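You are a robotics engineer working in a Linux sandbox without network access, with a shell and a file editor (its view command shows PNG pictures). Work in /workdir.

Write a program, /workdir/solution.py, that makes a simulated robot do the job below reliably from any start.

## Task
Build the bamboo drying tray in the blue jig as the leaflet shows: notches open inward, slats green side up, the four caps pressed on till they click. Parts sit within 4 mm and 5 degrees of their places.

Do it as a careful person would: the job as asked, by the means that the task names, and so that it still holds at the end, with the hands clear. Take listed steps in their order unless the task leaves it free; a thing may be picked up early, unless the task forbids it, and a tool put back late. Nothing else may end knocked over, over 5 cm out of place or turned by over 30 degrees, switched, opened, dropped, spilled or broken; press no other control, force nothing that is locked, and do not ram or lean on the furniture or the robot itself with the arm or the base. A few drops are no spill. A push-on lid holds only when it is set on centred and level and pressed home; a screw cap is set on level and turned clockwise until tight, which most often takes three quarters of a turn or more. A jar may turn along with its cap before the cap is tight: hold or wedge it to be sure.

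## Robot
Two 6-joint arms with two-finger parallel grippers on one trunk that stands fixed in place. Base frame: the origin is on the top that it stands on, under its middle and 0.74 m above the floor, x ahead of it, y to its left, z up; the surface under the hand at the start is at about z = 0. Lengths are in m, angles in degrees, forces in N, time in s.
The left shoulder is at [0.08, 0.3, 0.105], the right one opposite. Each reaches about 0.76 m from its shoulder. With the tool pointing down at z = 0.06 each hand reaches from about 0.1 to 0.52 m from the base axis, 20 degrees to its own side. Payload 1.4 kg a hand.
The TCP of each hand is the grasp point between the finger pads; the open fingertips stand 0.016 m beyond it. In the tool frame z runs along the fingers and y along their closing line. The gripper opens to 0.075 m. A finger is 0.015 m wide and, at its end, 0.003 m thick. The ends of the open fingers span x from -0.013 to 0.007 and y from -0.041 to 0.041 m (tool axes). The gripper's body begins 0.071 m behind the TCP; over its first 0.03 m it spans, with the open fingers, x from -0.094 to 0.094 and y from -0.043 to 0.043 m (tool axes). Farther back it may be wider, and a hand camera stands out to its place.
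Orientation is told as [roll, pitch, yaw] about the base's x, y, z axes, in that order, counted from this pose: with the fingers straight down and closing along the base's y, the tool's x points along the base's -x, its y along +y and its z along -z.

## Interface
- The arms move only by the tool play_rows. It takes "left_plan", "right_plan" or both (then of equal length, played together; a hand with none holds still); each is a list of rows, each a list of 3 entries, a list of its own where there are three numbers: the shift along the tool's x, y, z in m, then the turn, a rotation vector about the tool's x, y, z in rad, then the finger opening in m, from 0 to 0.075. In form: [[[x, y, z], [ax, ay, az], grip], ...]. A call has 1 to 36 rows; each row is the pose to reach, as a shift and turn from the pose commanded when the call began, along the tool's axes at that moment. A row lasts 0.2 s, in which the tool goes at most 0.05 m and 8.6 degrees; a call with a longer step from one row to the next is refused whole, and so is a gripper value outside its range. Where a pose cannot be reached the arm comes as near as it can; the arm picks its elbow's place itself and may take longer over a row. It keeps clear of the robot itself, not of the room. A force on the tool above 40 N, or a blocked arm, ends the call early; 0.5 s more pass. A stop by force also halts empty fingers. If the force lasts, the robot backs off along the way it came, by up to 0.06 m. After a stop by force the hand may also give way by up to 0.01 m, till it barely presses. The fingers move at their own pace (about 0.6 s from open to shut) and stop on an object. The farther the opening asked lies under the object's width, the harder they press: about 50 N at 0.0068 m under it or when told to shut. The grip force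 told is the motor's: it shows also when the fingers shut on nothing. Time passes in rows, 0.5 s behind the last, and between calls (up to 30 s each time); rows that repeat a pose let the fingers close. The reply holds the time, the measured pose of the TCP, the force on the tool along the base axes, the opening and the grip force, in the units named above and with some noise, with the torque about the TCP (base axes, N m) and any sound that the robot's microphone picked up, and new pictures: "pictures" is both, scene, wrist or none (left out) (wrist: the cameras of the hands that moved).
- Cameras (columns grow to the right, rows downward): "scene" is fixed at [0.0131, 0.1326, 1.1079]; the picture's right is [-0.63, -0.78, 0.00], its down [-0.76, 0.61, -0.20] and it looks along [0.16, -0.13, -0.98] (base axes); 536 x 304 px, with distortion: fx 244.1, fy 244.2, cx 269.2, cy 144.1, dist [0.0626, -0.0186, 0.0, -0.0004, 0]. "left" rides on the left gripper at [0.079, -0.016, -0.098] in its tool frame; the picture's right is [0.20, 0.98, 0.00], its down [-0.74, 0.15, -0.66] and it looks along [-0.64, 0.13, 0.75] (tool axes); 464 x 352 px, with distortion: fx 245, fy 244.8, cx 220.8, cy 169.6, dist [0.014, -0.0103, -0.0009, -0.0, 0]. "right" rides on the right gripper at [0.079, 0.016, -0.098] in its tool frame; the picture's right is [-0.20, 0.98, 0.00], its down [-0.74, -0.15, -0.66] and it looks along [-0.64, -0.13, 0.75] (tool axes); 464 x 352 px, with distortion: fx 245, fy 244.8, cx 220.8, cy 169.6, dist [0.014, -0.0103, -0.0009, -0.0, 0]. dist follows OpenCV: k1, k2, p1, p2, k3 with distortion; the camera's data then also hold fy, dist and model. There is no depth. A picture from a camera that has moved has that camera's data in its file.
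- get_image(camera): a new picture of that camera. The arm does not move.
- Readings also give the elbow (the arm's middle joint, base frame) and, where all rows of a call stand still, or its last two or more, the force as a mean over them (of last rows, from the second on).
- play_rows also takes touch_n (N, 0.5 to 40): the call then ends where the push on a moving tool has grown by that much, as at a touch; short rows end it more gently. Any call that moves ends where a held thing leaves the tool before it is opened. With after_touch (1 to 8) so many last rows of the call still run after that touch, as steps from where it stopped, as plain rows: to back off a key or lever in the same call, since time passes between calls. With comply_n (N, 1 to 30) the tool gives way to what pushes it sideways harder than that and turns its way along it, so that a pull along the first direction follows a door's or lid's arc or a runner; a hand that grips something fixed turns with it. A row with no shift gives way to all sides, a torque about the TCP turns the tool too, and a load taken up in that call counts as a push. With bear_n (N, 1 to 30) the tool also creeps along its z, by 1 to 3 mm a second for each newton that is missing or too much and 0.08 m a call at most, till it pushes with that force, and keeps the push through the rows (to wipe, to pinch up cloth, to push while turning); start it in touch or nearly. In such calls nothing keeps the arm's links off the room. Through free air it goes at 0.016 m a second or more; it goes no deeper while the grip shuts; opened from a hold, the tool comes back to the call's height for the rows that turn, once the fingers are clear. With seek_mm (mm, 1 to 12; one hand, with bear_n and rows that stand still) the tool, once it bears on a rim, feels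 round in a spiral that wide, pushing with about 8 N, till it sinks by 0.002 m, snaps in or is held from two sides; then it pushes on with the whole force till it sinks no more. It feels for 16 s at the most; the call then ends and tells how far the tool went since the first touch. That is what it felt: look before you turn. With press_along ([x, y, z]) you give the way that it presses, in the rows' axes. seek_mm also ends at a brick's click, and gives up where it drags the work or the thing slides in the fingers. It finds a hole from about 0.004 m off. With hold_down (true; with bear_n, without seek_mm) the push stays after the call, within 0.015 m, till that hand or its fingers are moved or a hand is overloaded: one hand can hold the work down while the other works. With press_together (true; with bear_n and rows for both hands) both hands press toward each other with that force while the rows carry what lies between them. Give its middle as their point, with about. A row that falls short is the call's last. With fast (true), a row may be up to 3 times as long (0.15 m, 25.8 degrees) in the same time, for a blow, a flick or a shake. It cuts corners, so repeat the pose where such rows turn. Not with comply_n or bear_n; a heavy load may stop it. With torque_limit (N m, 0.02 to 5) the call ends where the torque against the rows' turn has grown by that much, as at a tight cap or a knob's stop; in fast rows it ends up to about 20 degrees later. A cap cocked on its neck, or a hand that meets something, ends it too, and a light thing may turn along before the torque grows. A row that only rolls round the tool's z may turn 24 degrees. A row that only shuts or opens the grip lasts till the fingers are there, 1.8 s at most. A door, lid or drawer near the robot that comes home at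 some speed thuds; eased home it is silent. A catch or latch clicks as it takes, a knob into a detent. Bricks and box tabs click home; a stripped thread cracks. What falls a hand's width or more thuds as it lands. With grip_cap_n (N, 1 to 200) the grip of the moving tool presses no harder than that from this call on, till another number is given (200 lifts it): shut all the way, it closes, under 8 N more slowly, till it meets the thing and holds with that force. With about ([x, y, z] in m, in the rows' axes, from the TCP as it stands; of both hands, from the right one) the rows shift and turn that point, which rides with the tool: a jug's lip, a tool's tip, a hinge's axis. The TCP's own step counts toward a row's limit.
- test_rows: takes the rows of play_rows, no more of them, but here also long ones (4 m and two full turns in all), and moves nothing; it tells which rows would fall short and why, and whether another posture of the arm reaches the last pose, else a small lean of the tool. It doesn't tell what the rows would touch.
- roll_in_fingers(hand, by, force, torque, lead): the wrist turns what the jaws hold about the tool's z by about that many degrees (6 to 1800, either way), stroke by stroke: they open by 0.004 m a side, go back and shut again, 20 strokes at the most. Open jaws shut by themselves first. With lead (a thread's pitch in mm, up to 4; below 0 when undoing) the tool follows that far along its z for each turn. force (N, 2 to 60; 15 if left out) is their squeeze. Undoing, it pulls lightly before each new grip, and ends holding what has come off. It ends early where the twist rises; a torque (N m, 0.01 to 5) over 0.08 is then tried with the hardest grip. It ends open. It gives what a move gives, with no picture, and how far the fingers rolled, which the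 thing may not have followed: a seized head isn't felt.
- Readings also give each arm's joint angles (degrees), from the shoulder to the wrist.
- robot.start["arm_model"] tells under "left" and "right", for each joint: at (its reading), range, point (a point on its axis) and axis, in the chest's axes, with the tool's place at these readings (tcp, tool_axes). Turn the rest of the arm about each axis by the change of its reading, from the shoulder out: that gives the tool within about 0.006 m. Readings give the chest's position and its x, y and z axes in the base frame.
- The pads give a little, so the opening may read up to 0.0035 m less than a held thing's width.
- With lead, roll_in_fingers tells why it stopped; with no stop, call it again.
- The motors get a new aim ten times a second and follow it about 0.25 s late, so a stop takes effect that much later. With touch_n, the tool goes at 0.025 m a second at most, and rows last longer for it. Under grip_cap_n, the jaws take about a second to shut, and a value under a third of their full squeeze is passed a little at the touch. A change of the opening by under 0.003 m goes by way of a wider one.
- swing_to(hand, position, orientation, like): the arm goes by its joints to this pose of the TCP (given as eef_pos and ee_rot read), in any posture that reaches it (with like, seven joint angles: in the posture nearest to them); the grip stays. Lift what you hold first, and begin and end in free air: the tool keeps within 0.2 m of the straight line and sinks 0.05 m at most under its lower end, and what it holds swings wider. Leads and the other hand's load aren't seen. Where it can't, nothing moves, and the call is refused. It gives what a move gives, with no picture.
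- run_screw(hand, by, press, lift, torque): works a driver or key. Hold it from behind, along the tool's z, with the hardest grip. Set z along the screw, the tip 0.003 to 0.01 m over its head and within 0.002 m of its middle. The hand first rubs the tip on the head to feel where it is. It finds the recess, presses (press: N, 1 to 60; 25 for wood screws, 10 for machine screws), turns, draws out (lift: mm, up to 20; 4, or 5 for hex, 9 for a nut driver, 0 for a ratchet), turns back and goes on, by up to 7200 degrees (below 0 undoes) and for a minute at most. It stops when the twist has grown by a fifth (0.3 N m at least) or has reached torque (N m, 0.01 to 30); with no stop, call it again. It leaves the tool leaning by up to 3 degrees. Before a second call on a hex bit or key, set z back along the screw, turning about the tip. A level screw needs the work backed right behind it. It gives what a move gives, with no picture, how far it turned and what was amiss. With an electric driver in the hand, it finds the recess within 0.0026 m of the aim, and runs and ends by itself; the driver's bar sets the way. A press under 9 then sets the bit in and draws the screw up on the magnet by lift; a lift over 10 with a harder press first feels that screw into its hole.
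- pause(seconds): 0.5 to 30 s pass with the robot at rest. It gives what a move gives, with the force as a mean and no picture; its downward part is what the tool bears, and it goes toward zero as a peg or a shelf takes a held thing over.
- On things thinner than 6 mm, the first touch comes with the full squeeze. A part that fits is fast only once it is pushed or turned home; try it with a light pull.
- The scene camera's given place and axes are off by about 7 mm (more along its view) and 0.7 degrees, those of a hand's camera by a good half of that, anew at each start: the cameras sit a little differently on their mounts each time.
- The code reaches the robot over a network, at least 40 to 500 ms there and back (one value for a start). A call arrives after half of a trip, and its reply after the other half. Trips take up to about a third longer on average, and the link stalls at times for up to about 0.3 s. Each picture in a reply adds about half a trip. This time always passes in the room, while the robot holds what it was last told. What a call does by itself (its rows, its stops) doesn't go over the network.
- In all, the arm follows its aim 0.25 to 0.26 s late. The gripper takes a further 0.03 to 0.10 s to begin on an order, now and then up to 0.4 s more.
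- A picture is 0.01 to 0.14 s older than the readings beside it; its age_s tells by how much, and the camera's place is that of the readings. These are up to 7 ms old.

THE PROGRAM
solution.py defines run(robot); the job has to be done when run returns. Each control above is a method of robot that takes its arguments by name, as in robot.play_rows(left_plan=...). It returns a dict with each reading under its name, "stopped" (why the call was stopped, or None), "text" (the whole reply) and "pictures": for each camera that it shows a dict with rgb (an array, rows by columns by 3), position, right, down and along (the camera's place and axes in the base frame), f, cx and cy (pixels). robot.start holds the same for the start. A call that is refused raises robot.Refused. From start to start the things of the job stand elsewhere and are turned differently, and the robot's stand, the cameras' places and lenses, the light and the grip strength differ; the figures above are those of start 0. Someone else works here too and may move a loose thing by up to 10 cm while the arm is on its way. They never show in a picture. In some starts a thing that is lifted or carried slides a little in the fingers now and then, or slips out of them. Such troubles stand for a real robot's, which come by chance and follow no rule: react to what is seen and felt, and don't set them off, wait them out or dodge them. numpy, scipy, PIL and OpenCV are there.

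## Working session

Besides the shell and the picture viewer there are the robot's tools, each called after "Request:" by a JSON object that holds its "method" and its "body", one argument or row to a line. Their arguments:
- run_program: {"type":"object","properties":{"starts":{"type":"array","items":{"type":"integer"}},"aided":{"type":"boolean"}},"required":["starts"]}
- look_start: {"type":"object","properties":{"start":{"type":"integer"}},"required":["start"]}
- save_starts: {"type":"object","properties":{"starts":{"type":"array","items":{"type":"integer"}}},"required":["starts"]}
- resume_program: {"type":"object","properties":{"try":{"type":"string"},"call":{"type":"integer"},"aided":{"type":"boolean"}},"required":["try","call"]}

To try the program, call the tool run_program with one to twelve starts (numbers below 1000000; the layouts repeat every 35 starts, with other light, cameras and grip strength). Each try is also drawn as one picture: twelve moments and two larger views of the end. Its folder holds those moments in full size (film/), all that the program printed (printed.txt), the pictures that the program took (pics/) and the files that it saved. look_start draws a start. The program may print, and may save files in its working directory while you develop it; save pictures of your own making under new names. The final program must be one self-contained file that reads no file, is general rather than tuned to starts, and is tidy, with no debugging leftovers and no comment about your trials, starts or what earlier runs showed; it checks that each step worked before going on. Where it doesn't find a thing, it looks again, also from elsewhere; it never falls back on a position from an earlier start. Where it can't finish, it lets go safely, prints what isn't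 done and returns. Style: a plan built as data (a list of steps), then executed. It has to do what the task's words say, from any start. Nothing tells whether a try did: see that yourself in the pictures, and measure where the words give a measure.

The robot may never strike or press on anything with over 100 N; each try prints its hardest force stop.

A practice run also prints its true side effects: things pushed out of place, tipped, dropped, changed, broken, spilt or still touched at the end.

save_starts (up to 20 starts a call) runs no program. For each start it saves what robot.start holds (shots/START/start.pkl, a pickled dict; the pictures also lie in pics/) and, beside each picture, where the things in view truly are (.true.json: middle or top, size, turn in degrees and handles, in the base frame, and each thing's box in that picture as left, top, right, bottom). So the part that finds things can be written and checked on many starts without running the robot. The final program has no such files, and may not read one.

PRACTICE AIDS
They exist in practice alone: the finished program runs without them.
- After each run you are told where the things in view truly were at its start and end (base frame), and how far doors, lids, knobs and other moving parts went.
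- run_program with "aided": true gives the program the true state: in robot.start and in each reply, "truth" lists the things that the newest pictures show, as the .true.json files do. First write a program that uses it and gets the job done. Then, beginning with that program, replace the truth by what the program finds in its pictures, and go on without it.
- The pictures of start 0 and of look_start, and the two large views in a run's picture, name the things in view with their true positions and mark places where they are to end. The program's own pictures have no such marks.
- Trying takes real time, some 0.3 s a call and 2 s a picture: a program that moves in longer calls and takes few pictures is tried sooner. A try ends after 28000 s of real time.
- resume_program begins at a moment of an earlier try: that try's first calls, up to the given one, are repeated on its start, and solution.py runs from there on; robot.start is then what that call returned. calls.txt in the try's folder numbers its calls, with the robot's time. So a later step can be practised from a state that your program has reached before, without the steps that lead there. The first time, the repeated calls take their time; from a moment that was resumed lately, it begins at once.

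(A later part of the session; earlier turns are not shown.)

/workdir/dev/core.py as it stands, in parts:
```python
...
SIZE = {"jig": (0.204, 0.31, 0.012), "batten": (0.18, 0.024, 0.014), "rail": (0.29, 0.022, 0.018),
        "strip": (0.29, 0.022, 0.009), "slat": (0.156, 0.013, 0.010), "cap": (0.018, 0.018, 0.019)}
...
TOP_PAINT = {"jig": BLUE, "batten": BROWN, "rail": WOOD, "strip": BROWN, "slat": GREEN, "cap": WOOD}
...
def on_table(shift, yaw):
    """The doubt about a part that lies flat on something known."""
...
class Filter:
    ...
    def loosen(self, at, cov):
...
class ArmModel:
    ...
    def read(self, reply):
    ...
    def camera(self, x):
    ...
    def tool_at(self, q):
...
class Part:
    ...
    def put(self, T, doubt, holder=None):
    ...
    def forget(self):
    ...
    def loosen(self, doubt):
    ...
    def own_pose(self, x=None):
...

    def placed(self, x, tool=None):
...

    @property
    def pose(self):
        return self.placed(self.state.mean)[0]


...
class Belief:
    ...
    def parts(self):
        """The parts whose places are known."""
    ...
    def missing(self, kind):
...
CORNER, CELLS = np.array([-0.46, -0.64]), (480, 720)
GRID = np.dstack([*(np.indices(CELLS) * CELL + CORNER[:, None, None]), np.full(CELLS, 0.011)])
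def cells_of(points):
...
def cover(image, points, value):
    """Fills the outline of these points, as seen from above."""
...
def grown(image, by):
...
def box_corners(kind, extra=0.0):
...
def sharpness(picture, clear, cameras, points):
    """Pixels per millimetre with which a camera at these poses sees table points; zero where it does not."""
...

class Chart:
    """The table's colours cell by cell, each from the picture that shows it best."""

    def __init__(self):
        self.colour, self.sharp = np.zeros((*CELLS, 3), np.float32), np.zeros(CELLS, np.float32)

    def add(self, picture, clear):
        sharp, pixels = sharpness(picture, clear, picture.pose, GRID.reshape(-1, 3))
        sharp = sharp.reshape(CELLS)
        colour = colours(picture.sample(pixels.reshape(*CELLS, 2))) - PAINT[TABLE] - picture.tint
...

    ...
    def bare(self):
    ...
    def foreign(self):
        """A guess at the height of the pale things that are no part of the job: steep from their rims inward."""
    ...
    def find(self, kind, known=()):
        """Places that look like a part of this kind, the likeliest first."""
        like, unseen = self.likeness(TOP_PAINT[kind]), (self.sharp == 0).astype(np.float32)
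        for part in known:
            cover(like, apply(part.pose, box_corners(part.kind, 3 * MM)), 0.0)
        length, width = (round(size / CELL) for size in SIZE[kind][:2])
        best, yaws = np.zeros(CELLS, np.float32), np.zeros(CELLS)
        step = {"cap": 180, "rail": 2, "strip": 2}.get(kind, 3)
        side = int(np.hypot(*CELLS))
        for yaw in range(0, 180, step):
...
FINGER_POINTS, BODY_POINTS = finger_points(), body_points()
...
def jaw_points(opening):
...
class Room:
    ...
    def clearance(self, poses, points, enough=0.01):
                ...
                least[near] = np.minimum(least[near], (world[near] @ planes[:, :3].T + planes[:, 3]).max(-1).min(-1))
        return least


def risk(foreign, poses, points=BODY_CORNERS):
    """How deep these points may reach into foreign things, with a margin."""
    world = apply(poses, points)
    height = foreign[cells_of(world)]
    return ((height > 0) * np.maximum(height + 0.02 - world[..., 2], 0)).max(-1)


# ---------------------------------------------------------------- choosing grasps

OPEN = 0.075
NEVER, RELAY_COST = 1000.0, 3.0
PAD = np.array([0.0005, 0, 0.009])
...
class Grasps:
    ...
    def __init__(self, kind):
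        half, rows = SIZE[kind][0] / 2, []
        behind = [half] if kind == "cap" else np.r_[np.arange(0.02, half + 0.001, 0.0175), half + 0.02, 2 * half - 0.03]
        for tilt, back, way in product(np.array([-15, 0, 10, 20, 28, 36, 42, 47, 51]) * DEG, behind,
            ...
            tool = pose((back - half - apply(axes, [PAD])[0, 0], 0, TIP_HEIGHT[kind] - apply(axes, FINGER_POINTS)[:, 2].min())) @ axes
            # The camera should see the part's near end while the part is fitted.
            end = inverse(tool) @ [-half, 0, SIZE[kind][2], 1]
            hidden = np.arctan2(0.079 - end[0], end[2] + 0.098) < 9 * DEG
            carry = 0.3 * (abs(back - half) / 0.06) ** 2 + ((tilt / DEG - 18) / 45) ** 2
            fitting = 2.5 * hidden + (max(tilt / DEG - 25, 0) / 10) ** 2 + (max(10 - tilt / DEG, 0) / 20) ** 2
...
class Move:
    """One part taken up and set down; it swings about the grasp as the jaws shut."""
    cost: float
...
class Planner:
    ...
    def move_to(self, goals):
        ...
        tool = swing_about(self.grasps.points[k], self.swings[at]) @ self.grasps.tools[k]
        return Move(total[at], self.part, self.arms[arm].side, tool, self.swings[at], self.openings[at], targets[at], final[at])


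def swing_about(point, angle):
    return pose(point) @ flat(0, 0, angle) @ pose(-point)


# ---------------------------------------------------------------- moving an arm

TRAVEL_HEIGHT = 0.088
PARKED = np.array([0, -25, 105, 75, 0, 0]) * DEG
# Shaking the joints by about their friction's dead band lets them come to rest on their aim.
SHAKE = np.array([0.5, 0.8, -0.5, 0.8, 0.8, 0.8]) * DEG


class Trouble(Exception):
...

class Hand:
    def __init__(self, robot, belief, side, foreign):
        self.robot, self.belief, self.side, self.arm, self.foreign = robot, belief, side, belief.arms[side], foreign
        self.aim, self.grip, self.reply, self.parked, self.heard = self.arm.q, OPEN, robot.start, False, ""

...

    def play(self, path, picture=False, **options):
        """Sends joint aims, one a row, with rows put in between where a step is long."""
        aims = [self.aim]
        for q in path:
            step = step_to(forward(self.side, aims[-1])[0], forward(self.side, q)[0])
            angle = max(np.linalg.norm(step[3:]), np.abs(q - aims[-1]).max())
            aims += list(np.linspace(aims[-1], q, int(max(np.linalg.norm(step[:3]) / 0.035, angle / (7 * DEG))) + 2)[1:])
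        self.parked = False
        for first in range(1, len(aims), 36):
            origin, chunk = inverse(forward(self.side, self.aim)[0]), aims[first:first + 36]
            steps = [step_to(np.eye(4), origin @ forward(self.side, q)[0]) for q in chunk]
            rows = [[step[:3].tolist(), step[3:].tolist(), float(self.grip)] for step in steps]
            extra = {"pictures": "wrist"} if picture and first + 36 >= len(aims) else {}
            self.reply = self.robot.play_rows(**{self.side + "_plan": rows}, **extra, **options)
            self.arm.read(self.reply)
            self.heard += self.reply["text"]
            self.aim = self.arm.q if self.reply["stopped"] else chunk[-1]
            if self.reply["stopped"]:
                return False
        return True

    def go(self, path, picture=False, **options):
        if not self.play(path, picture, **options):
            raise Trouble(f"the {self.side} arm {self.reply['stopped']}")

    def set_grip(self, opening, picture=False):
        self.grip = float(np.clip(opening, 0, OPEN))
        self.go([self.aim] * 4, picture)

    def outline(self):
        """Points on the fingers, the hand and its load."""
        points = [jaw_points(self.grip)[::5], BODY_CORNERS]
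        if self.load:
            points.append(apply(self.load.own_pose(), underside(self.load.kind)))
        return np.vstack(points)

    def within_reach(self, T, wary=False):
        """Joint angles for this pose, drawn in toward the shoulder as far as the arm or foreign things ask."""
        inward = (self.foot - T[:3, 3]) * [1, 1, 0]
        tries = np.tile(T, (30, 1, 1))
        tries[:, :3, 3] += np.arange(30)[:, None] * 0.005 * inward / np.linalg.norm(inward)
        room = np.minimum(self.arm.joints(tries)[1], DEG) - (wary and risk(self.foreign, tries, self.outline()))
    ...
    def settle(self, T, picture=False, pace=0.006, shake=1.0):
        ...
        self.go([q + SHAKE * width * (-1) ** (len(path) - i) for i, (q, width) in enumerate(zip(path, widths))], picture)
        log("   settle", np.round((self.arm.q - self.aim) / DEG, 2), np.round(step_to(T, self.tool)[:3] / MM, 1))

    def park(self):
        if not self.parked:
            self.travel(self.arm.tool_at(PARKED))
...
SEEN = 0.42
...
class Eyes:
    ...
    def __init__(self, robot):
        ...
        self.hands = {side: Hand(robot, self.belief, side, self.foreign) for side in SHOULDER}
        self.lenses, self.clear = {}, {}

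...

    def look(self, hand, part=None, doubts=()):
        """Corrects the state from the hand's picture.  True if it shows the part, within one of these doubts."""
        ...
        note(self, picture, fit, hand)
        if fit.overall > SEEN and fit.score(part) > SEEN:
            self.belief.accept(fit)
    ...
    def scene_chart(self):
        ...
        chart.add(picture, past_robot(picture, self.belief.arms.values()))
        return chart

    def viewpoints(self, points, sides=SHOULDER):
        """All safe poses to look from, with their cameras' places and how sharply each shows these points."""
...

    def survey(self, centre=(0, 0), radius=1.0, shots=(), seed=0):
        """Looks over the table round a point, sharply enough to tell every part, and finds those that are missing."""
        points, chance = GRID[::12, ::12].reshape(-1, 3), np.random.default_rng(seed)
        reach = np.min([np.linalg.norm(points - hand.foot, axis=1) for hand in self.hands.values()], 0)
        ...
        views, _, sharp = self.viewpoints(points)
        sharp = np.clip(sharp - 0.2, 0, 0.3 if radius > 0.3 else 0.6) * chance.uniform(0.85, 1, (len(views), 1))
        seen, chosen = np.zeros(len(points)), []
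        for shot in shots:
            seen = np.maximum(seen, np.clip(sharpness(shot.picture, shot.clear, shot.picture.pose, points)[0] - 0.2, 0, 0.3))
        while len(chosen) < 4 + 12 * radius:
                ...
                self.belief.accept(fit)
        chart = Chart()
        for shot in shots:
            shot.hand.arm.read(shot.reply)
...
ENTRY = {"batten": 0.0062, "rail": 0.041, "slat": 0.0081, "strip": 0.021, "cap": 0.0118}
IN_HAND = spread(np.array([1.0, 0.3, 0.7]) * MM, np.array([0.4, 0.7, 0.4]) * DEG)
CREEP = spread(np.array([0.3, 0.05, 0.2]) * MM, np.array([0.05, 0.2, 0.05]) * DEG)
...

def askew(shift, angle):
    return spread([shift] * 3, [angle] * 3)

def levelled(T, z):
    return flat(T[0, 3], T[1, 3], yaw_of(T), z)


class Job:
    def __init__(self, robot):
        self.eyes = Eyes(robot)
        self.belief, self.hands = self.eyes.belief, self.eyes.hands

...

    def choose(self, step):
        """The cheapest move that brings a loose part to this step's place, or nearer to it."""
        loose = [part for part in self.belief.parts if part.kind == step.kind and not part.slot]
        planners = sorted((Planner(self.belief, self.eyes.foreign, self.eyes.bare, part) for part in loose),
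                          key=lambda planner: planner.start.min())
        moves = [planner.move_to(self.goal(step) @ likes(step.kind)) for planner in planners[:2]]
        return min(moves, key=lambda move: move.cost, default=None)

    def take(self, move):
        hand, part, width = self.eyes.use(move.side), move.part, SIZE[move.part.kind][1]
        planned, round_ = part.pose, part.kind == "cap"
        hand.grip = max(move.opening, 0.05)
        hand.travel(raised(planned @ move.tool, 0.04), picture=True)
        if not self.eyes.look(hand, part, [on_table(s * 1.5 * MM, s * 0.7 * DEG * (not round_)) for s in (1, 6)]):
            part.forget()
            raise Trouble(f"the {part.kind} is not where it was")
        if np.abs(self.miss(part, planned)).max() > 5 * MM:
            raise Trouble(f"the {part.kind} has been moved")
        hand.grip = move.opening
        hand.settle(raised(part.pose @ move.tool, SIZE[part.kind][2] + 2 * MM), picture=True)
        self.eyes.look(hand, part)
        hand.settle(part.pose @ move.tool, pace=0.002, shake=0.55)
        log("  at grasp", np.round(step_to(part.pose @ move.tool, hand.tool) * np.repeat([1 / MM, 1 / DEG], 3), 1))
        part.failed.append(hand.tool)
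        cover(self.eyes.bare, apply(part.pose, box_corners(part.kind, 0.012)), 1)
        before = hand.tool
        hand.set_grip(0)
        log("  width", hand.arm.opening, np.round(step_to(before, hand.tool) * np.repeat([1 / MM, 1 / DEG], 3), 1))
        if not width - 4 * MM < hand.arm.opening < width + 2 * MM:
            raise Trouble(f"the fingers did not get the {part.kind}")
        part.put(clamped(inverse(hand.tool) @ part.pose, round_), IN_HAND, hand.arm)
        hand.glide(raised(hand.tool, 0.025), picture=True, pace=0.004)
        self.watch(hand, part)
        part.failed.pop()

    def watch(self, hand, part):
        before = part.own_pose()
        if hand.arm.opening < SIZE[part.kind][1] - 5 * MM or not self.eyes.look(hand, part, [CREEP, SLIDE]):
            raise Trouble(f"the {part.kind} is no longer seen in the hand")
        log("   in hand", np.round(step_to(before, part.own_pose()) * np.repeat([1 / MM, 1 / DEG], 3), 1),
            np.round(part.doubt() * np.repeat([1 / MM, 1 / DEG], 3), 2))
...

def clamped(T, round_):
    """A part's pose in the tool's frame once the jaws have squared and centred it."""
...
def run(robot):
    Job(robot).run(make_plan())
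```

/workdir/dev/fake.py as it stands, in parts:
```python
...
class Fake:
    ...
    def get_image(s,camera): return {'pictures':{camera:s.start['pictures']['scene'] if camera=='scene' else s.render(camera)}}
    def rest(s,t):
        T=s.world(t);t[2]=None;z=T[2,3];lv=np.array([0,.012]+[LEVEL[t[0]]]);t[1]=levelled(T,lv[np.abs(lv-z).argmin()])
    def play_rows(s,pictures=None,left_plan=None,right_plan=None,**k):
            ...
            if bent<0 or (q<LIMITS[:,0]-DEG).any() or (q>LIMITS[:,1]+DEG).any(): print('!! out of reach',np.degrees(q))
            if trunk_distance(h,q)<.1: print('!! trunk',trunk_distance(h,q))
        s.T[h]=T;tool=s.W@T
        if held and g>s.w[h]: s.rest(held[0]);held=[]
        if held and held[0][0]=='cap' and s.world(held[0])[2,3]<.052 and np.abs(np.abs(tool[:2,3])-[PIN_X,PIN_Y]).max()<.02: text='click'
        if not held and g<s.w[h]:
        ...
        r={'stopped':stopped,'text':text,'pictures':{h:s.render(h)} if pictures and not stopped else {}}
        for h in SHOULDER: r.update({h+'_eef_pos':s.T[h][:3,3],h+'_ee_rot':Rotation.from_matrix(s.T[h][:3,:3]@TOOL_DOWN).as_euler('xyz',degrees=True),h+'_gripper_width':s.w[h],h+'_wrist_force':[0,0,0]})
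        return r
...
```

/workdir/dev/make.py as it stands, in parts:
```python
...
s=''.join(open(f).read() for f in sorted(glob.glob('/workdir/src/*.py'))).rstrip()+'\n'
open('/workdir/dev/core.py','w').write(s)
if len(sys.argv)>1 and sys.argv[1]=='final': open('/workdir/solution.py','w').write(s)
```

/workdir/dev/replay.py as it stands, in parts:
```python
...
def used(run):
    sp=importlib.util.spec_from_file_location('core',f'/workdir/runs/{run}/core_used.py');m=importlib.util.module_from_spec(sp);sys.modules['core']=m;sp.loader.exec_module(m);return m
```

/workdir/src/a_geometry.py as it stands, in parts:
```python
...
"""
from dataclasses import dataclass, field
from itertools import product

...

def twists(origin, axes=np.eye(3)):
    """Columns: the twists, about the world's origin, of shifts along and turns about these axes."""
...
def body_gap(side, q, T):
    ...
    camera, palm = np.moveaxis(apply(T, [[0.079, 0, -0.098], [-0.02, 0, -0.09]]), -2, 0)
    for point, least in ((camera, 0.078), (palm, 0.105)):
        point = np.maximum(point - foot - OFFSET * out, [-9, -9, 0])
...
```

```bash
cd /workdir; pkill -f t4.py; python3 - <<'E'
def sub(fn,a,b):
    s=open(fn).read();assert s.count(a)==1,(fn,a,s.count(a));open(fn,'w').write(s.replace(a,b))
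def between(fn,a,b,new):
    s=open(fn).read();i=s.index(a);j=s.index(b,i) if b else len(s);open(fn,'w').write(s[:i]+new+s[j:])
sub('src/a_geometry.py','(camera, 0.078)','(camera, 0.082)')
F='src/f_room.py'
between(F,'        behind = [half] if kind','            # The camera should see','''        behind = [half] if kind == "cap" else np.r_[0.011, np.arange(0.02, half + 0.001, 0.0175), half + 0.02, 2 * half - 0.03]
        tilts = np.array([-15, 0, 10, 20, 28, 36, 42, 47, 51] + [54] * (kind == "cap")) * DEG
        for tilt, back, way in product(tilts, behind, likes("cap" if kind == "cap" else "slat")):
            axes = tilted(tilt)
            height = max(TIP_HEIGHT[kind] - apply(axes, FINGER_POINTS)[:, 2].min(), 3 * MM - apply(axes, BODY_POINTS)[:, 2].min())
            tool = pose((back - half - apply(axes, [PAD])[0, 0], 0, height)) @ axes
''')
sub(F,'''carry = 0.3 * (abs(back - half) / 0.06) ** 2 + ((tilt / DEG - 18) / 45) ** 2''','''carry = 0.3 * (abs(back - half) / 0.06) ** 2 + ((tilt / DEG - 18) / 45) ** 2 + (back < 0.02 < half)''')
sub(F,'''        return least

''','''        return least

    def resting(self, kind, T):
        """How a part comes to rest if it is let down over this place."""
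        T, half = levelled(T, 0), max(SIZE[kind][0] / 2 - 3 * MM, MM)
        along, slopes = np.linspace(-half, half, 60), np.linspace(-0.4, 0.4, 161) * (kind != "cap")
        heights = self.height[cells_of(apply(T, along[:, None] * [1, 0, 0]))]
        middles = (heights - slopes[:, None] * along).max(1) + 1e-4 * np.abs(slopes)
        return raised(T, middles.min()) @ pose(axes=turn((0, -np.arctan(slopes[middles.argmin()]), 0)))

''')
sub(F,'''    """One part taken up and set down; it swings about the grasp as the jaws shut."""''','''    """One part taken up and set down, swinging about the grasp as the jaws shut; or dragged, if they stay shut."""''')
sub(F,'''self.openings[at], targets[at], final[at])

''','''self.openings[at], targets[at], final[at])

    def drag(self):
        """The move that draws the part out of a tight spot, under the shut fingertips."""
        T, kind = self.part.pose, self.part.kind
        tools = raised(self.grasps.tools, SIZE[kind][2] - TIP_HEIGHT[kind])
        costs = self.reach_costs(T @ tools) + 5 * self.grasps.carry
        costs += NEVER * (self.room.clearance(T @ tools, jaw_points(0)) < 0)
        arm, k = at = np.unravel_index(costs.argmin(), costs.shape)
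        ways = 0.03 * likes("cap")[:, :3, 0]
        room = sum(self.room.clearance(np.array([pose(share * way) @ T for way in ways]), underside(kind) + 5 * MM * UP, 0.03)
                   for share in (0.3, 0.6, 1))
        return Move(costs[at], self.part, self.arms[arm].side, tools[k], 0.0, 0.0, pose(ways[room.argmax()]) @ T, False)

''')
sub('src/a_geometry.py','''def twists(''','''def levelled(T, z):
    return flat(T[0, 3], T[1, 3], yaw_of(T), z)


def twists(''')

G='src/g_hand.py'
between(G,'        self.aim, self.grip, self.reply','\n    @property\n    def tool','''        self.aim = self.sent = self.arm.q
        self.bias, self.grip, self.reply, self.parked, self.heard = np.zeros(6), OPEN, robot.start, False, ""
''')
between(G,'    def play(','    def set_grip','''    def play(self, path, picture=False, **options):
        """Sends joint aims, one a row, with rows put in between where a step is long.  Tells what cut it short."""
        aims = [self.sent]
        for q in np.array(path) + self.bias:
            step = step_to(forward(self.side, aims[-1])[0], forward(self.side, q)[0])
            angle = max(np.linalg.norm(step[3:]), np.abs(q - aims[-1]).max())
            aims += list(np.linspace(aims[-1], q, int(max(np.linalg.norm(step[:3]) / 0.035, angle / (7 * DEG))) + 2)[1:])
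        self.parked, self.aim = False, path[-1]
        for first in range(1, len(aims), 36):
            origin, chunk = inverse(forward(self.side, self.sent)[0]), aims[first:first + 36]
            steps = [step_to(np.eye(4), origin @ forward(self.side, q)[0]) for q in chunk]
            rows = [[step[:3].tolist(), step[3:].tolist(), float(self.grip)] for step in steps]
            extra = {"pictures": "wrist"} if picture and first + 36 >= len(aims) else {}
            self.hear(self.robot.play_rows(**{self.side + "_plan": rows}, **extra, **options))
            self.sent, stop = chunk[-1], self.reply["stopped"] or "out of reach" in self.reply["text"] and "out of reach"
            if stop or options:
                log("   STOP", stop, self.reply["text"].split("time_s")[0], self.reply["text"].split("chest axes")[-1])
                self.stay()
            if stop:
                return stop
        return None

    def hear(self, reply):
        self.reply, self.heard = reply, self.heard + reply["text"]
        self.arm.read(reply)

    def stay(self):
        """Makes the pose where the arm stands the commanded one, as after a stop that is not known."""
        self.aim = self.sent = self.arm.q
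        reading = [self.reply[f"{self.side}_{name}"] for name in ("eef_pos", "ee_rot", "joint angles")]
        with suppress(self.robot.Refused):
            self.hear(self.robot.swing_to(hand=self.side, position=reading[0], orientation=reading[1], like=reading[2]))

    def go(self, path, picture=False):
        stop = self.play(path, picture)
        if stop:
            raise Trouble(f"the {self.side} arm was stopped: {stop}")

''')
sub(G,'''        """Joint angles for this pose, drawn in toward the shoulder as far as the arm or foreign things ask."""''','''        """Joint angles for this pose, shifted toward the shoulder or else away as far as the arm or foreign things ask."""''')
sub(G,'''        tries = np.tile(T, (30, 1, 1))
        tries[:, :3, 3] += np.arange(30)[:, None] * 0.005''','''        tries = np.tile(T, (50, 1, 1))
        tries[:, :3, 3] += np.r_[0:30, -1:-21:-1][:, None] * 0.005''')
sub(G,'''np.round(step_to(T, self.tool)[:3] / MM, 1))
''','''np.round(step_to(T, self.tool)[:3] / MM, 1))
        if shake == 1:
            self.bias = np.clip(self.bias + 0.5 * (self.aim - self.arm.q), -DEG, DEG)
''')
sub('src/a_geometry.py','from dataclasses import dataclass, field\n','from contextlib import suppress\nfrom dataclasses import dataclass\n')

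C='src/e_chart.py'
between(C,'class Chart:','        sharp = sharp.reshape','''class Chart:
    """The colours at some height over the table, cell by cell, each from the picture that shows it best."""

    def __init__(self, level=0.0):
        self.colour, self.sharp, self.level = np.zeros((*CELLS, 3), np.float32), np.zeros(CELLS, np.float32), level

    def add(self, picture, clear):
        sharp, pixels = sharpness(picture, clear, picture.pose, GRID.reshape(-1, 3) + self.level * UP)
''')
sub(C,'''        for part in known:
            cover(like, apply(part.pose, box_corners(part.kind, 3 * MM)), 0.0)
''','''        for part in known:
            outline, under = apply(part.pose, box_corners(part.kind, 3 * MM)), part.pose[2, 3] < self.level or part.kind == "jig"
            if TOP_PAINT[part.kind] == TOP_PAINT[kind] or not under:
                cover(like, outline, 0.0)
                cover(unseen, outline, float(under))
''')

H='src/h_eyes.py'
sub(H,'self.lenses, self.clear = {}, {}','self.lenses, self.clear, self.chance = {}, {}, np.random.default_rng(0)')
sub(H,'def survey(self, centre=(0, 0), radius=1.0, shots=(), seed=0):','def survey(self, centre=(0, 0), radius=1.0, shots=(), hints=()):')
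sub(H,'points, chance = GRID[::12, ::12].reshape(-1, 3), np.random.default_rng(seed)','points = GRID[::12, ::12].reshape(-1, 3)')
sub(H,'* chance.uniform','* self.chance.uniform')
between(H,'        chart = Chart()\n        for shot in shots:','        for shot in shots:\n            fit = self.refit(shot)','''        top = max(part.pose[2, 3] + SIZE[part.kind][2] for part in self.belief.parts)
        charts = [Chart(level) for level in np.arange(0, min(top, 0.05), 0.022)]
        for shot in shots:
            shot.hand.arm.read(shot.reply)
            shot.picture.pose = shot.hand.arm.camera(self.belief.state.mean)[0]
            for chart in charts:
                chart.add(shot.picture, shot.clear)
        for kinds in (("slat", "rail", "batten", "strip"), ("cap",)):
            self.identify(charts, shots, [kind for kind in kinds if self.belief.missing(kind)], hints)
''')
between(H,'        return chart\n\n    def identify','\n\nVIEWS','''        return charts[0]

    def identify(self, charts, shots, kinds, hints):
        """Tries what looks like a missing part against the pictures, and keeps what fits best."""
        room = Room(self.belief, self.foreign)
        trials = [(*self.trial(self.belief.missing(kind)[0], T, shots), kind) for kind, T in hints if kind in kinds]
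        for kind, chart in product(kinds, charts):
            places = [room.resting(kind, T) for _, T in chart.find(kind, self.belief.parts)]
            places = [T for T in places if abs(T[2, 3] - chart.level) < 0.02][:len(self.belief.missing(kind)) + 4]
            trials += [(*self.trial(self.belief.missing(kind)[0], T @ way, shots, room), kind) for T in places
                       for way in ((np.eye(4), HALF_TURN) if kind == "rail" else [np.eye(4)])]
        for score, T, kind in sorted(trials, key=lambda trial: -trial[0]):
            core = underside(kind, -4 * MM, -4 * MM) * [0.8, 1, 1] + (SIZE[kind][2] - 3 * MM) * UP
            free = Room(self.belief, self.foreign).clearance(T[None], core)[0] > 0
            log("  trial", kind, round(score, 2), T[:3, 3].round(3), free, bool(self.belief.missing(kind)))
            if score > SEEN and free and self.belief.missing(kind):
                self.belief.missing(kind)[0].put(T, on_table(3 * MM, 1.5 * DEG * (kind != "cap")))

    def trial(self, part, T, shots, room=None):
        """How well the part, put about here, fits the pictures that show the place best; and where it then lies."""
        points = apply(T, underside(part.kind))
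        worth = [np.sqrt(sharpness(shot.picture, shot.clear, shot.picture.pose, points)[0]).sum() for shot in shots]
        scores = [(0, 4)]
        for i in np.argsort(worth)[::-1][:3]:
            part.put(T, on_table(6 * MM, 2.5 * DEG * (part.kind != "cap")))
            fit = self.refit(shots[i])
            scores.append(fit.scores.get(part, (0, 0)))
            if scores[-1][0] > SEEN:
                T = room.resting(part.kind, part.own_pose(fit.mean)) if room else part.own_pose(fit.mean)
        part.forget()
        score, count = np.array(scores).T
        return np.average(score, weights=count), T

    def search(self, part, guesses):
        """Looks for a part that was lost from sight, in ever wider circles round where it may be."""
        part.forget()
        for radius in (0.17, 0.25, 1.0):
            if part.anchor is None:
                self.survey(guesses[0][:2, 3], radius, hints=[(part.kind, T) for T in guesses])

    def side_views(self, hand, part):
        """Poses from which this hand's camera sees the part from its side, where a raised end shows."""
        points = apply(part.pose, ends(part.kind) + SIZE[part.kind][2] * UP)
        views, cameras, sharp = self.viewpoints(np.vstack([points, points.mean(0) + 0.02 * UP]), [hand.side])
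        rays = points[None] - cameras[:, None]
        rays /= np.linalg.norm(rays, axis=2, keepdims=True)
        oblique = np.abs(rays @ part.pose[:3, 1]) if part.kind != "cap" else np.linalg.norm(rays[..., :2], axis=2)
        way = np.linalg.norm((np.array([T for _, T in views]) - hand.tool)[:, :3] * [1, 1, 1, 4], axis=(1, 2))
        worth = (sharp.min(1) + 0.05 * sharp.mean(1)) * (0.1 + np.minimum(oblique, 0.55).min(1)) / (4 + way)
        return self.best_views(views, worth, 2)
''')

J='src/i_job.py'
between(J,'def askew(','class Job','''def lying(kind, size):
    """The doubt about a part that lies flat, its ends uncertain by about this much."""
    return on_table(size, size / 0.12 * (kind != "cap"))


''')
sub(J,'self.belief, self.hands = self.eyes.belief, self.eyes.hands','self.belief, self.hands, self.in_work = self.eyes.belief, self.eyes.hands, None')
between(J,'    def choose(','def clamped','''    def choose(self, step):
        """The cheapest move that brings a loose part to this step's place, or nearer to it."""
        loose = [part for part in self.belief.parts if part.kind == step.kind and not part.slot]
        first = [part for part in loose if part is self.in_work or part.pose[2, 3] > 5 * MM]
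        planners = sorted((Planner(self.belief, self.eyes.foreign, self.eyes.bare, part) for part in first or loose),
                          key=lambda planner: planner.start.min())[:2]
        if planners[0].start.min() > DRAG_COST and planners[0].drag().cost < DRAG_COST:
            return planners[0].drag()
        return min((planner.move_to(self.goal(step) @ likes(step.kind)) for planner in planners), key=lambda move: move.cost)

    def approach(self, move):
        """Brings the hand close over the part, and makes sure on the way that the part is still there."""
        hand, part, planned = self.eyes.use(move.side), move.part, move.part.pose
        for close in (False, True):
            hand.grip = move.opening if close else max(move.opening, 0.05)
            if close:
                hand.settle(raised(part.pose @ move.tool, SIZE[part.kind][2] + 2 * MM), picture=True)
            else:
                hand.travel(raised(planned @ move.tool, 0.04), picture=True)
            if not self.eyes.look(hand, part, [lying(part.kind, MM if close else 1.5 * MM), lying(part.kind, 9 * MM)]):
                raise Lost(f"the {part.kind} is not where it was")
            if np.abs(self.miss(part, planned)).max() > 5 * MM:
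                raise Trouble(f"the {part.kind} has been moved")
        cover(self.eyes.bare, apply(part.pose, box_corners(part.kind, 0.012)), 1)
        return hand

    def drag(self, move):
        hand, part = self.approach(move), move.part
        for T, pace in ((part.pose, 0.004), (move.target, 0.002)):
            hand.glide(raised(T @ move.tool, -0.012), pace=pace, picture=True)
            log("  drag", np.round(step_to(T @ move.tool, hand.tool) * np.repeat([1 / MM, 1 / DEG], 3), 1))
        hand.glide(raised(hand.tool, 0.03))
        part.failed.clear()
        self.eyes.search(part, [move.target, part.pose])

    def take(self, move):
        hand, part, width = self.approach(move), move.part, SIZE[move.part.kind][1]
        hand.settle(part.pose @ move.tool, pace=0.002, shake=0.55)
        off = step_to(part.pose @ move.tool, hand.tool)
        log("  at grasp", np.round(off * np.repeat([1 / MM, 1 / DEG], 3), 1))
        if off[2] > 2 * MM:
            hand.settle(raised(part.pose @ move.tool, -off[2]), shake=0.55)
            off = step_to(part.pose @ move.tool, hand.tool)
            log("  at grasp again", np.round(off * np.repeat([1 / MM, 1 / DEG], 3), 1))
        part.failed.append(hand.tool)
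        if off[2] > 4.5 * MM:
            raise Trouble(f"the fingers do not get down beside the {part.kind}")
        hand.set_grip(0)
        log("  width", hand.arm.opening)
        if not width - 4 * MM < hand.arm.opening < width + 2 * MM:
            raise Trouble(f"the fingers did not get the {part.kind}")
        part.put(clamped(inverse(hand.tool) @ part.pose, part.kind == "cap"), IN_HAND, hand.arm)
        origin, self.in_work = part.pose, part
        hand.glide(raised(hand.tool, 0.025), picture=True, pace=0.004)
        self.watch(hand)
        part.failed.pop()
        return origin

    def watch(self, hand):
        part = hand.load
        before = part.own_pose()
        if hand.arm.opening < SIZE[part.kind][1] - 5 * MM or not self.eyes.look(hand, part, [CREEP, SLIDE]):
            raise Lost(f"the {part.kind} is no longer seen in the hand")
        log("   in hand", np.round(step_to(before, part.own_pose()) * np.repeat([1 / MM, 1 / DEG], 3), 1))

    def holding(self, hand, T, height):
        """The tool's pose that holds its load at this height over a pose."""
        return raised(T, height) @ inverse(hand.load.own_pose())

    def lower(self, hand, T, height):
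        """Shakes the load down to this height over a pose; tells how high its higher end stays."""
        hand.settle(self.holding(hand, T, height if height > 0 else -2.5 * MM), picture=True, pace=0.0015, shake=0.55)
        self.watch(hand)
        log("  down", round(height / MM), np.round(self.miss(hand.load, T) / MM, 1).tolist())
        return self.miss(hand.load, T)[:, 2].max()

    def lay_down(self, hand, T):
        part = hand.load
        hand.travel(self.holding(hand, T, 0.015), picture=True)
        self.watch(hand)
        self.lower(hand, T, 0)
        self.release(hand)
        part.put(Room(self.belief, self.eyes.foreign, part).resting(part.kind, part.pose), lying(part.kind, MM))
        if not self.eyes.look(hand, part, [lying(part.kind, MM), lying(part.kind, 9 * MM)]):
            raise Lost(f"the {part.kind} is not where it was laid down")

    def insert(self, hand, step, near):
        """Lines the load up with its place and lets it down, again and again if need be.  True once it is in."""
        part, entry = hand.load, ENTRY[step.kind]
        hand.travel(self.holding(hand, near, entry + 0.015), picture=True)
        self.watch(hand)
        for attempt in range(7):
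            for turn_ in range(5):
                hand.settle(self.holding(hand, self.nearest_goal(step, near), entry + 3 * MM), picture=turn_ == 0)
                if turn_ == 0:
                    self.watch(hand)
                miss = self.miss(part, self.nearest_goal(step, near))
                log("  miss", np.round(miss / MM, 1).tolist())
                if np.abs(miss[:, :2]).max() < (0.6 + 0.15 * turn_) * MM:
                    break
            heights = [height for height in (entry - 9 * MM, entry - 0.025) if height > 0] + [0] * (step.kind != "cap")
            if all(self.lower(hand, self.nearest_goal(step, near), height) < height + (5.5 if height else 3.5) * MM for height in heights):
                if step.kind != "cap" or self.press(hand, self.nearest_goal(step, near)):
                    return True
        return False

    def press(self, hand, T):
        part, hand.heard = hand.load, ""
        if len(self.placed("cap")) % 2:
            for depth in (4, 10, 16, 24, 32, 42, 54):
                stop = hand.play(hand.line(hand.arm.tool_at(hand.aim), self.holding(hand, T, -depth * MM), 0.002))
                log("  press", depth, np.round(self.miss(part, T)[0] / MM, 1), np.round((hand.arm.q - hand.aim) / DEG, 2), hand.reply[hand.side + "_wrist_force"], "click" in hand.heard, stop)
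                if "click" in hand.heard or stop:
                    break
            hand.glide(hand.tool)
        else:
            for force in (6, 12, 20, 30):
                hand.play([hand.aim] * 14, bear_n=force, press_along=(-hand.tool[2, :3]).tolist())
                log("  bear", force, np.round(self.miss(part, T)[0] / MM, 1), "click" in hand.heard)
                if "click" in hand.heard:
                    break
        log([line for line in hand.heard.splitlines() if "click" in line or "sound" in line])
        return "click" in hand.heard

    def confirm(self, hand, part, T):
        """Whether the part lies in this pose: at that height it must fit there both from above and from its side."""
        def fits():
            part.put(levelled(part.pose if np.abs(self.miss(part, T)[:, :2]).max() < 2.5 * MM else T, T[2, 3]), lying(part.kind, 1.5 * MM))
            seen = self.eyes.look(hand, part, enough=0.55)
            log("  result", seen, np.round(self.miss(part, T) / MM, 1).tolist())
            return seen and np.abs(self.miss(part, T)).max() < SEATED[part.kind]

        return fits() and any(self.eyes.shoot(*view) and fits() for view in self.eyes.side_views(hand, part))

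    def release(self, hand):
        part = hand.load
        if part:
            part.put(part.pose, lying(part.kind, MM))
        hand.set_grip(max(hand.grip, hand.arm.opening + 8 * MM))
        hand.settle(raised(hand.tool, 0.025), picture=bool(part), pace=0.004, shake=0)
        for other in self.belief.parts[1:]:
            other.loosen(lying(other.kind, 0.2 * MM))

    def attempt(self, step, move):
        hand, part = self.hands[move.side], move.part
        if not move.opening:
            return self.drag(move)
        origin = self.take(move)
        if not move.final:
            return self.lay_down(hand, move.target)
        if not self.insert(hand, step, move.target):
            part.failed.append(origin @ move.tool)
            return self.lay_down(hand, origin)
        self.release(hand)
        T = self.nearest_goal(step, move.target)
        if not self.confirm(hand, part, T):
            self.eyes.search(part, [T])
        if part.anchor is not None and np.abs(self.miss(part, self.nearest_goal(step, part.pose))).max() < SEATED[part.kind]:
            part.slot, self.in_work = step, None

    def carry_out(self, step):
        for _ in range(10):
            if not any(part.kind == step.kind and not part.slot for part in self.belief.parts):
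                self.eyes.survey()
                continue
            move = self.choose(step)
            log(f"{step}: {move.side} cost {move.cost:.1f} tilt {np.degrees(np.arccos(-move.tool[2, 2])):.0f} at {move.tool[0, 3]:.3f} swing {move.swing / DEG:.0f} opening {move.opening:.3f} final {move.final} from {move.part.pose[:3, 3].round(3)}")
            if move.cost >= NEVER:
                return False
            try:
                self.attempt(step, move)
            except Trouble as trouble:
                log("TROUBLE", trouble)
                hand, part = self.hands[move.side], move.part
                lost = isinstance(trouble, Lost) or hand.load
                self.release(hand)
                if lost:
                    self.eyes.search(part, [Room(self.belief, self.eyes.foreign, part).resting(part.kind, part.pose)])
            if move.part.slot:
                return True
        return False

    def prepare(self):
        eyes = self.eyes
        eyes.calibrate()
        chart = eyes.survey(shots=eyes.find_jig())
        eyes.bare[:] = chart.bare()
        eyes.foreign[:] = np.where(chart.sharp > 0.2, np.minimum(chart.foreign(), grown(eyes.foreign, 0.03)), eyes.foreign)

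    def run(self, plan):
        for step in plan:
            if not self.carry_out(step):
                print("Not done:", step)
                break
        for hand in self.hands.values():
            hand.park()


''')
sub(J,'    Job(robot).run(make_plan())','    job = Job(robot)\n    job.prepare()\n    job.run(make_plan())')
sub(J,'IN_HAND = ','SEATED = {"batten": 3.5 * MM, "rail": 2.5 * MM, "slat": 2.5 * MM, "strip": 2.5 * MM, "cap": 2.5 * MM}\nIN_HAND = ')
sub(F,'NEVER, RELAY_COST = 1000.0, 3.0','NEVER, RELAY_COST, DRAG_COST = 1000.0, 3.0, 9.0')
sub(G,'''class Hand:''','''class Lost(Trouble):
    """A part is not where it was thought to be."""


class Hand:''')
sub(H,'def look(self, hand, part=None, doubts=()):','def look(self, hand, part=None, doubts=(), enough=SEEN):')
sub(H,'if fit.overall > SEEN and fit.score(part) > SEEN:','if fit.overall > SEEN and fit.score(part) > enough:')
E
cat > dev/wrap.py <<'E'
import os;os.environ['OPENBLAS_NUM_THREADS']='1'
import sys; sys.path.insert(0,'/workdir/dev')
import harness
def run(robot): harness.run(robot)
E
cat > dev/harness.py <<'E'
"""dev harness: logs to log.txt, records calls, checkpoints before each step, resumes from them"""
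import kin,core,shutil,pickle,glob,time,os,traceback,json
import numpy as np
def save(job,R,fn):
    class P(pickle.Pickler):
        def persistent_id(s,o): return 'R' if o is R else None
    P(open(fn,'wb')).dump(job)
def restore(R,fn):
    class U(pickle.Unpickler):
        def persistent_load(s,i): return R
    return U(open(fn,'rb')).load()
class Rec(kin.Rec):
    t=0
    def __getattr__(s,name):
        g=kin.Rec.__getattr__(s,name)
        def h(**k):
            r=g(**k);s.t=r.get('time_s',s.t);return r
        return h
def run(robot):
    cfg=json.load(open('/workdir/dev/cfg.json')) if os.path.exists('/workdir/dev/cfg.json') else {}
    shutil.copy('/workdir/dev/core.py','core_used.py');R=Rec(robot);f=open('log.txt','w');t0=time.time()
    def log(*w): print(f'{R.n:4d} {R.t:6.0f} {time.time()-t0:5.0f}|',*w,file=f,flush=True)
    core.log=log;co=core.Job.carry_out
    def carry_out(job,step):
        k=core.make_plan().index(step)
        if k>=cfg.get('until',99): return False
        R.n0=R.n;save(job,R,f'ckpt_{k:02d}_call{R.n}_t{R.t:.1f}.pkl');return co(job,step)
    core.Job.carry_out=carry_out
    if cfg.get('hook'): __import__(cfg['hook']).install(core,R,cfg)
    try:
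        if R.start['time_s']>0:
            fn=sorted(glob.glob(f"/workdir/runs/*/ckpt_*_t{R.start['time_s']:.1f}.pkl"))[0];b=os.path.basename(fn).split('_')
            R.n=int(b[2][4:]);job=restore(R,fn);log('resumed',fn);job.run(core.make_plan()[int(b[1]):])
        else: core.run(R)
    except Exception: log(traceback.format_exc());print(traceback.format_exc()[-600:])
    log('END');print('END calls',R.n,'sim',R.t,'real',round(time.time()-t0),'cpu',round(time.process_time()))
E
python3 dev/make.py; cp dev/wrap.py solution.py; cd dev
python3 - <<'E'
s=open('fake.py').read()
s=s.replace("if trunk_distance(h,q)<.1: print('!! trunk',trunk_distance(h,q))","if body_gap(h,q,T)<-.005: print('!! body',body_gap(h,q,T))")
s=s.replace("    def rest(s,t):","    def swing_to(s,hand,**k): return s.play_rows(**{hand+'_plan':[[[0,0,0],[0,0,0],s.g]]})\n    def rest(s,t):")
s=s.replace("s.T[h]=T;tool=s.W@T","s.T[h]=T;tool=s.W@T;s.g=g")
s=s.replace("[2,3]<.052 and","[2,3]<(.06 if 'bear_n' in k else .052) and").replace("h+'_wrist_force':[0,0,0]","h+'_wrist_force':[0,0,0],h+'_joint angles':[0]*7")
open('fake.py','w').write(s)
E
(python3 fake.py 2 > ../tmp/f2.txt 2>&1 & python3 fake.py 22 > ../tmp/f22.txt 2>&1; wait); for f in ../tmp/f2.txt ../tmp/f22.txt; do grep -v -e settle -e look -e trial -e 'in hand' -e miss -e down -e grasp -e width -e 'result True' $f | cut -c1-200 | tail -42; done
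```

```text
fingers 0.9089203337017868
fingers 0.9187666969140766
jig view left 0.93
jig view left 0.94
jig view left 0.92
jig view right 0.94
jig view right 0.92
jig view right 0.83
the batten at x = +0.000, y = +0.132 of the jig: left cost 0.1 tilt 20 at 0.038 swing 0 opening 0.037 final True from [0.18  0.043 0.   ]
the batten at x = +0.000, y = -0.132 of the jig: left cost 3.1 tilt 20 at 0.003 swing 0 opening 0.037 final False from [0.121 0.194 0.   ]
the batten at x = +0.000, y = -0.132 of the jig: right cost 0.5 tilt 20 at -0.038 swing 0 opening 0.033 final True from [ 0.016 -0.004  0.012]
the rail at x = +0.072, y = +0.000 of the jig: right cost 0.5 tilt 20 at -0.075 swing 0 opening 0.035 final True from [ 0.066 -0.253 -0.   ]
the rail at x = -0.072, y = +0.000 of the jig: right cost 4.0 tilt 15 at 0.023 swing 0 opening 0.035 final False from [-0.035 -0.189 -0.   ]
the rail at x = -0.072, y = +0.000 of the jig: right cost 0.4 tilt 20 at 0.075 swing 0 opening 0.035 final True from [ 0.264 -0.375 -0.   ]
the slat at x = +0.000, y = -0.108 of the jig: left cost 3.3 tilt 42 at 0.011 swing 0 opening 0.073 final False from [0.23  0.096 0.   ]
the slat at x = +0.000, y = -0.108 of the jig: right cost 0.1 tilt 20 at -0.026 swing 0 opening 0.073 final True from [ 0.155 -0.022  0.   ]
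the slat at x = +0.000, y = -0.081 of the jig: left cost 1.0 tilt 20 at 0.026 swing 0 opening 0.043 final True from [0.009 0.299 0.   ]
the slat at x = +0.000, y = -0.054 of the jig: left cost 0.1 tilt 20 at -0.026 swing 0 opening 0.073 final True from [0.053 0.313 0.   ]
the slat at x = +0.000, y = -0.027 of the jig: left cost 0.6 tilt 0 at -0.022 swing 0 opening 0.043 final True from [0.224 0.279 0.   ]
the slat at x = +0.000, y = +0.000 of the jig: left cost 0.1 tilt 20 at 0.026 swing 0 opening 0.073 final True from [0.182 0.295 0.   ]
the slat at x = +0.000, y = +0.027 of the jig: left cost 0.7 tilt 0 at -0.040 swing 0 opening 0.043 final True from [-0.079  0.297  0.   ]
the slat at x = +0.000, y = +0.054 of the jig: left cost 0.1 tilt 20 at 0.026 swing 0 opening 0.073 final True from [-0.039  0.273  0.   ]
the slat at x = +0.000, y = +0.081 of the jig: left cost 4.0 tilt 0 at -0.049 swing 0 opening 0.073 final True from [-0.181  0.194  0.   ]
the slat at x = +0.000, y = +0.108 of the jig: left cost 4.7 tilt 28 at -0.009 swing -30 opening 0.073 final True from [0.28  0.344 0.   ]
the strip at x = +0.072, y = +0.000 of the jig: right cost 0.8 tilt 28 at 0.076 swing 0 opening 0.035 final True from [ 0.072 -0.301  0.   ]
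the strip at x = -0.072, y = +0.000 of the jig: right cost 0.8 tilt 28 at -0.076 swing 0 opening 0.035 final True from [ 0.058 -0.347  0.   ]
the cap at x = +0.072, y = +0.132 of the jig: right cost 0.1 tilt 28 at -0.004 swing 0 opening 0.031 final True from [ 0.172 -0.206 -0.   ]
   STOP False click click
  bear 6 [0.  0.1 2.8] True
['click']
the cap at x = +0.072, y = -0.132 of the jig: right cost 0.0 tilt 20 at -0.003 swing 0 opening 0.031 final True from [ 0.18  -0.106 -0.   ]
  press 4 [ 0.  0. -4.] [-0.  0. -0.  0.  0. -0.] [0, 0, 0] True None
['clickclick']
the cap at x = -0.072, y = +0.132 of the jig: right cost 0.6 tilt 28 at -0.004 swing 0 opening 0.031 final True from [ 0.258 -0.266 -0.   ]
   STOP False click click
  bear 6 [-0.   0.   2.8] True
['click']
the cap at x = -0.072, y = -0.132 of the jig: right cost 0.1 tilt 28 at -0.004 swing 0 opening 0.031 final True from [ 0.253 -0.078 -0.   ]
  press 4 [ 0.  0. -4.] [-0.  0.  0. -0. -0. -0.] [0, 0, 0] True None
['clickclick']
calls 312 pics 202 simtime 1206.5999999999992 cpu 232.41706609725952
jig view left 0.91
jig view right 0.94
jig view right 0.92
jig view right 0.75
the batten at x = +0.000, y = +0.132 of the jig: left cost 0.1 tilt 20 at 0.038 swing 0 opening 0.037 final True from [0.156 0.058 0.   ]
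the batten at x = +0.000, y = -0.132 of the jig: right cost 1.5 tilt 28 at -0.021 swing 0 opening 0.037 final True from [ 0.22  -0.026  0.   ]
the rail at x = +0.072, y = +0.000 of the jig: right cost 0.6 tilt 20 at -0.075 swing 0 opening 0.035 final True from [ 0.046 -0.241 -0.   ]
the rail at x = -0.072, y = +0.000 of the jig: right cost 0.4 tilt 20 at 0.075 swing 0 opening 0.035 final True from [ 0.077 -0.183  0.   ]
the slat at x = +0.000, y = -0.108 of the jig: left cost 3.1 tilt 10 at -0.007 swing 0 opening 0.073 final False from [ 0.096  0.319 -0.   ]
the slat at x = +0.000, y = -0.108 of the jig: right cost 1.2 tilt 20 at 0.026 swing 0 opening 0.043 final True from [ 0.002 -0.014  0.012]
the slat at x = +0.000, y = -0.081 of the jig: left cost 0.5 tilt 10 at 0.024 swing 0 opening 0.073 final True from [0.164 0.311 0.   ]
the slat at x = +0.000, y = -0.054 of the jig: left cost 0.1 tilt 20 at 0.026 swing 0 opening 0.073 final True from [-0.125  0.216 -0.   ]
the slat at x = +0.000, y = -0.027 of the jig: left cost 1.5 tilt 0 at -0.022 swing 0 opening 0.033 final True from [0.035 0.278 0.   ]
the slat at x = +0.000, y = +0.000 of the jig: left cost 0.1 tilt 20 at -0.026 swing 0 opening 0.073 final True from [-0.005  0.305  0.   ]
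the slat at x = +0.000, y = +0.027 of the jig: left cost 4.2 tilt 28 at 0.009 swing 30 opening 0.073 final True from [0.282 0.327 0.   ]
the slat at x = +0.000, y = +0.054 of the jig: left cost 4.4 tilt 28 at 0.044 swing 30 opening 0.073 final True from [ 0.268  0.158 -0.   ]
the slat at x = +0.000, y = +0.081 of the jig: left cost 7.7 tilt 47 at 0.028 swing 30 opening 0.073 final False from [ 0.377  0.311 -0.   ]
the slat at x = +0.000, y = +0.081 of the jig: left cost 0.1 tilt 20 at 0.026 swing 0 opening 0.073 final True from [0.24  0.236 0.   ]
the slat at x = +0.000, y = +0.108 of the jig: left cost 1.6 tilt 20 at 0.061 swing 0 opening 0.000 final False from [ 0.111  0.065 -0.   ]
  drag [  0.  -0. -12.  -0.  -0.  -0.]
  drag [  0.   0. -12.  -0.  -0.   0.]
the slat at x = +0.000, y = +0.108 of the jig: left cost 1.6 tilt 20 at 0.061 swing 0 opening 0.000 final False from [ 0.111  0.065 -0.   ]
  drag [ -0.   0. -12.  -0.  -0.  -0.]
  drag [  0.   0. -12.  -0.  -0.   0.]
the slat at x = +0.000, y = +0.108 of the jig: left cost 3.9 tilt 20 at -0.026 swing 0 opening 0.026 final True from [-0.    -0.02   0.044]
TROUBLE the slat has been moved
the slat at x = +0.000, y = +0.108 of the jig: left cost 1.4 tilt 20 at -0.026 swing 0 opening 0.073 final True from [-0.011 -0.028  0.044]
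TROUBLE the fingers did not get the slat
the slat at x = +0.000, y = +0.108 of the jig: left cost 3.9 tilt 0 at -0.040 swing 0 opening 0.073 final True from [-0.01  -0.029  0.044]
TROUBLE the fingers did not get the slat
the slat at x = +0.000, y = +0.108 of the jig: left cost 4.0 tilt 28 at -0.009 swing 0 opening 0.073 final True from [-0.008 -0.028  0.044]
TROUBLE the fingers did not get the slat
the slat at x = +0.000, y = +0.108 of the jig: left cost 5.0 tilt 20 at 0.045 swing 0 opening 0.026 final True from [-0.01  -0.029  0.044]
TROUBLE the fingers did not get the slat
the slat at x = +0.000, y = +0.108 of the jig: left cost 5.1 tilt 28 at -0.044 swing 0 opening 0.026 final True from [-0.01  -0.029  0.044]
TROUBLE the fingers did not get the slat
the slat at x = +0.000, y = +0.108 of the jig: left cost 5.8 tilt 47 at 0.014 swing 0 opening 0.026 final False from [-0.008 -0.029  0.044]
TROUBLE the slat has been moved
the slat at x = +0.000, y = +0.108 of the jig: left cost 4.6 tilt 28 at -0.071 swing 0 opening 0.073 final False from [-0.021 -0.03   0.044]
TROUBLE the fingers did not get the slat
Not done: the slat at x = +0.000, y = +0.108 of the jig
calls 282 pics 174 simtime 1102.599999999999 cpu 305.4178032875061
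```

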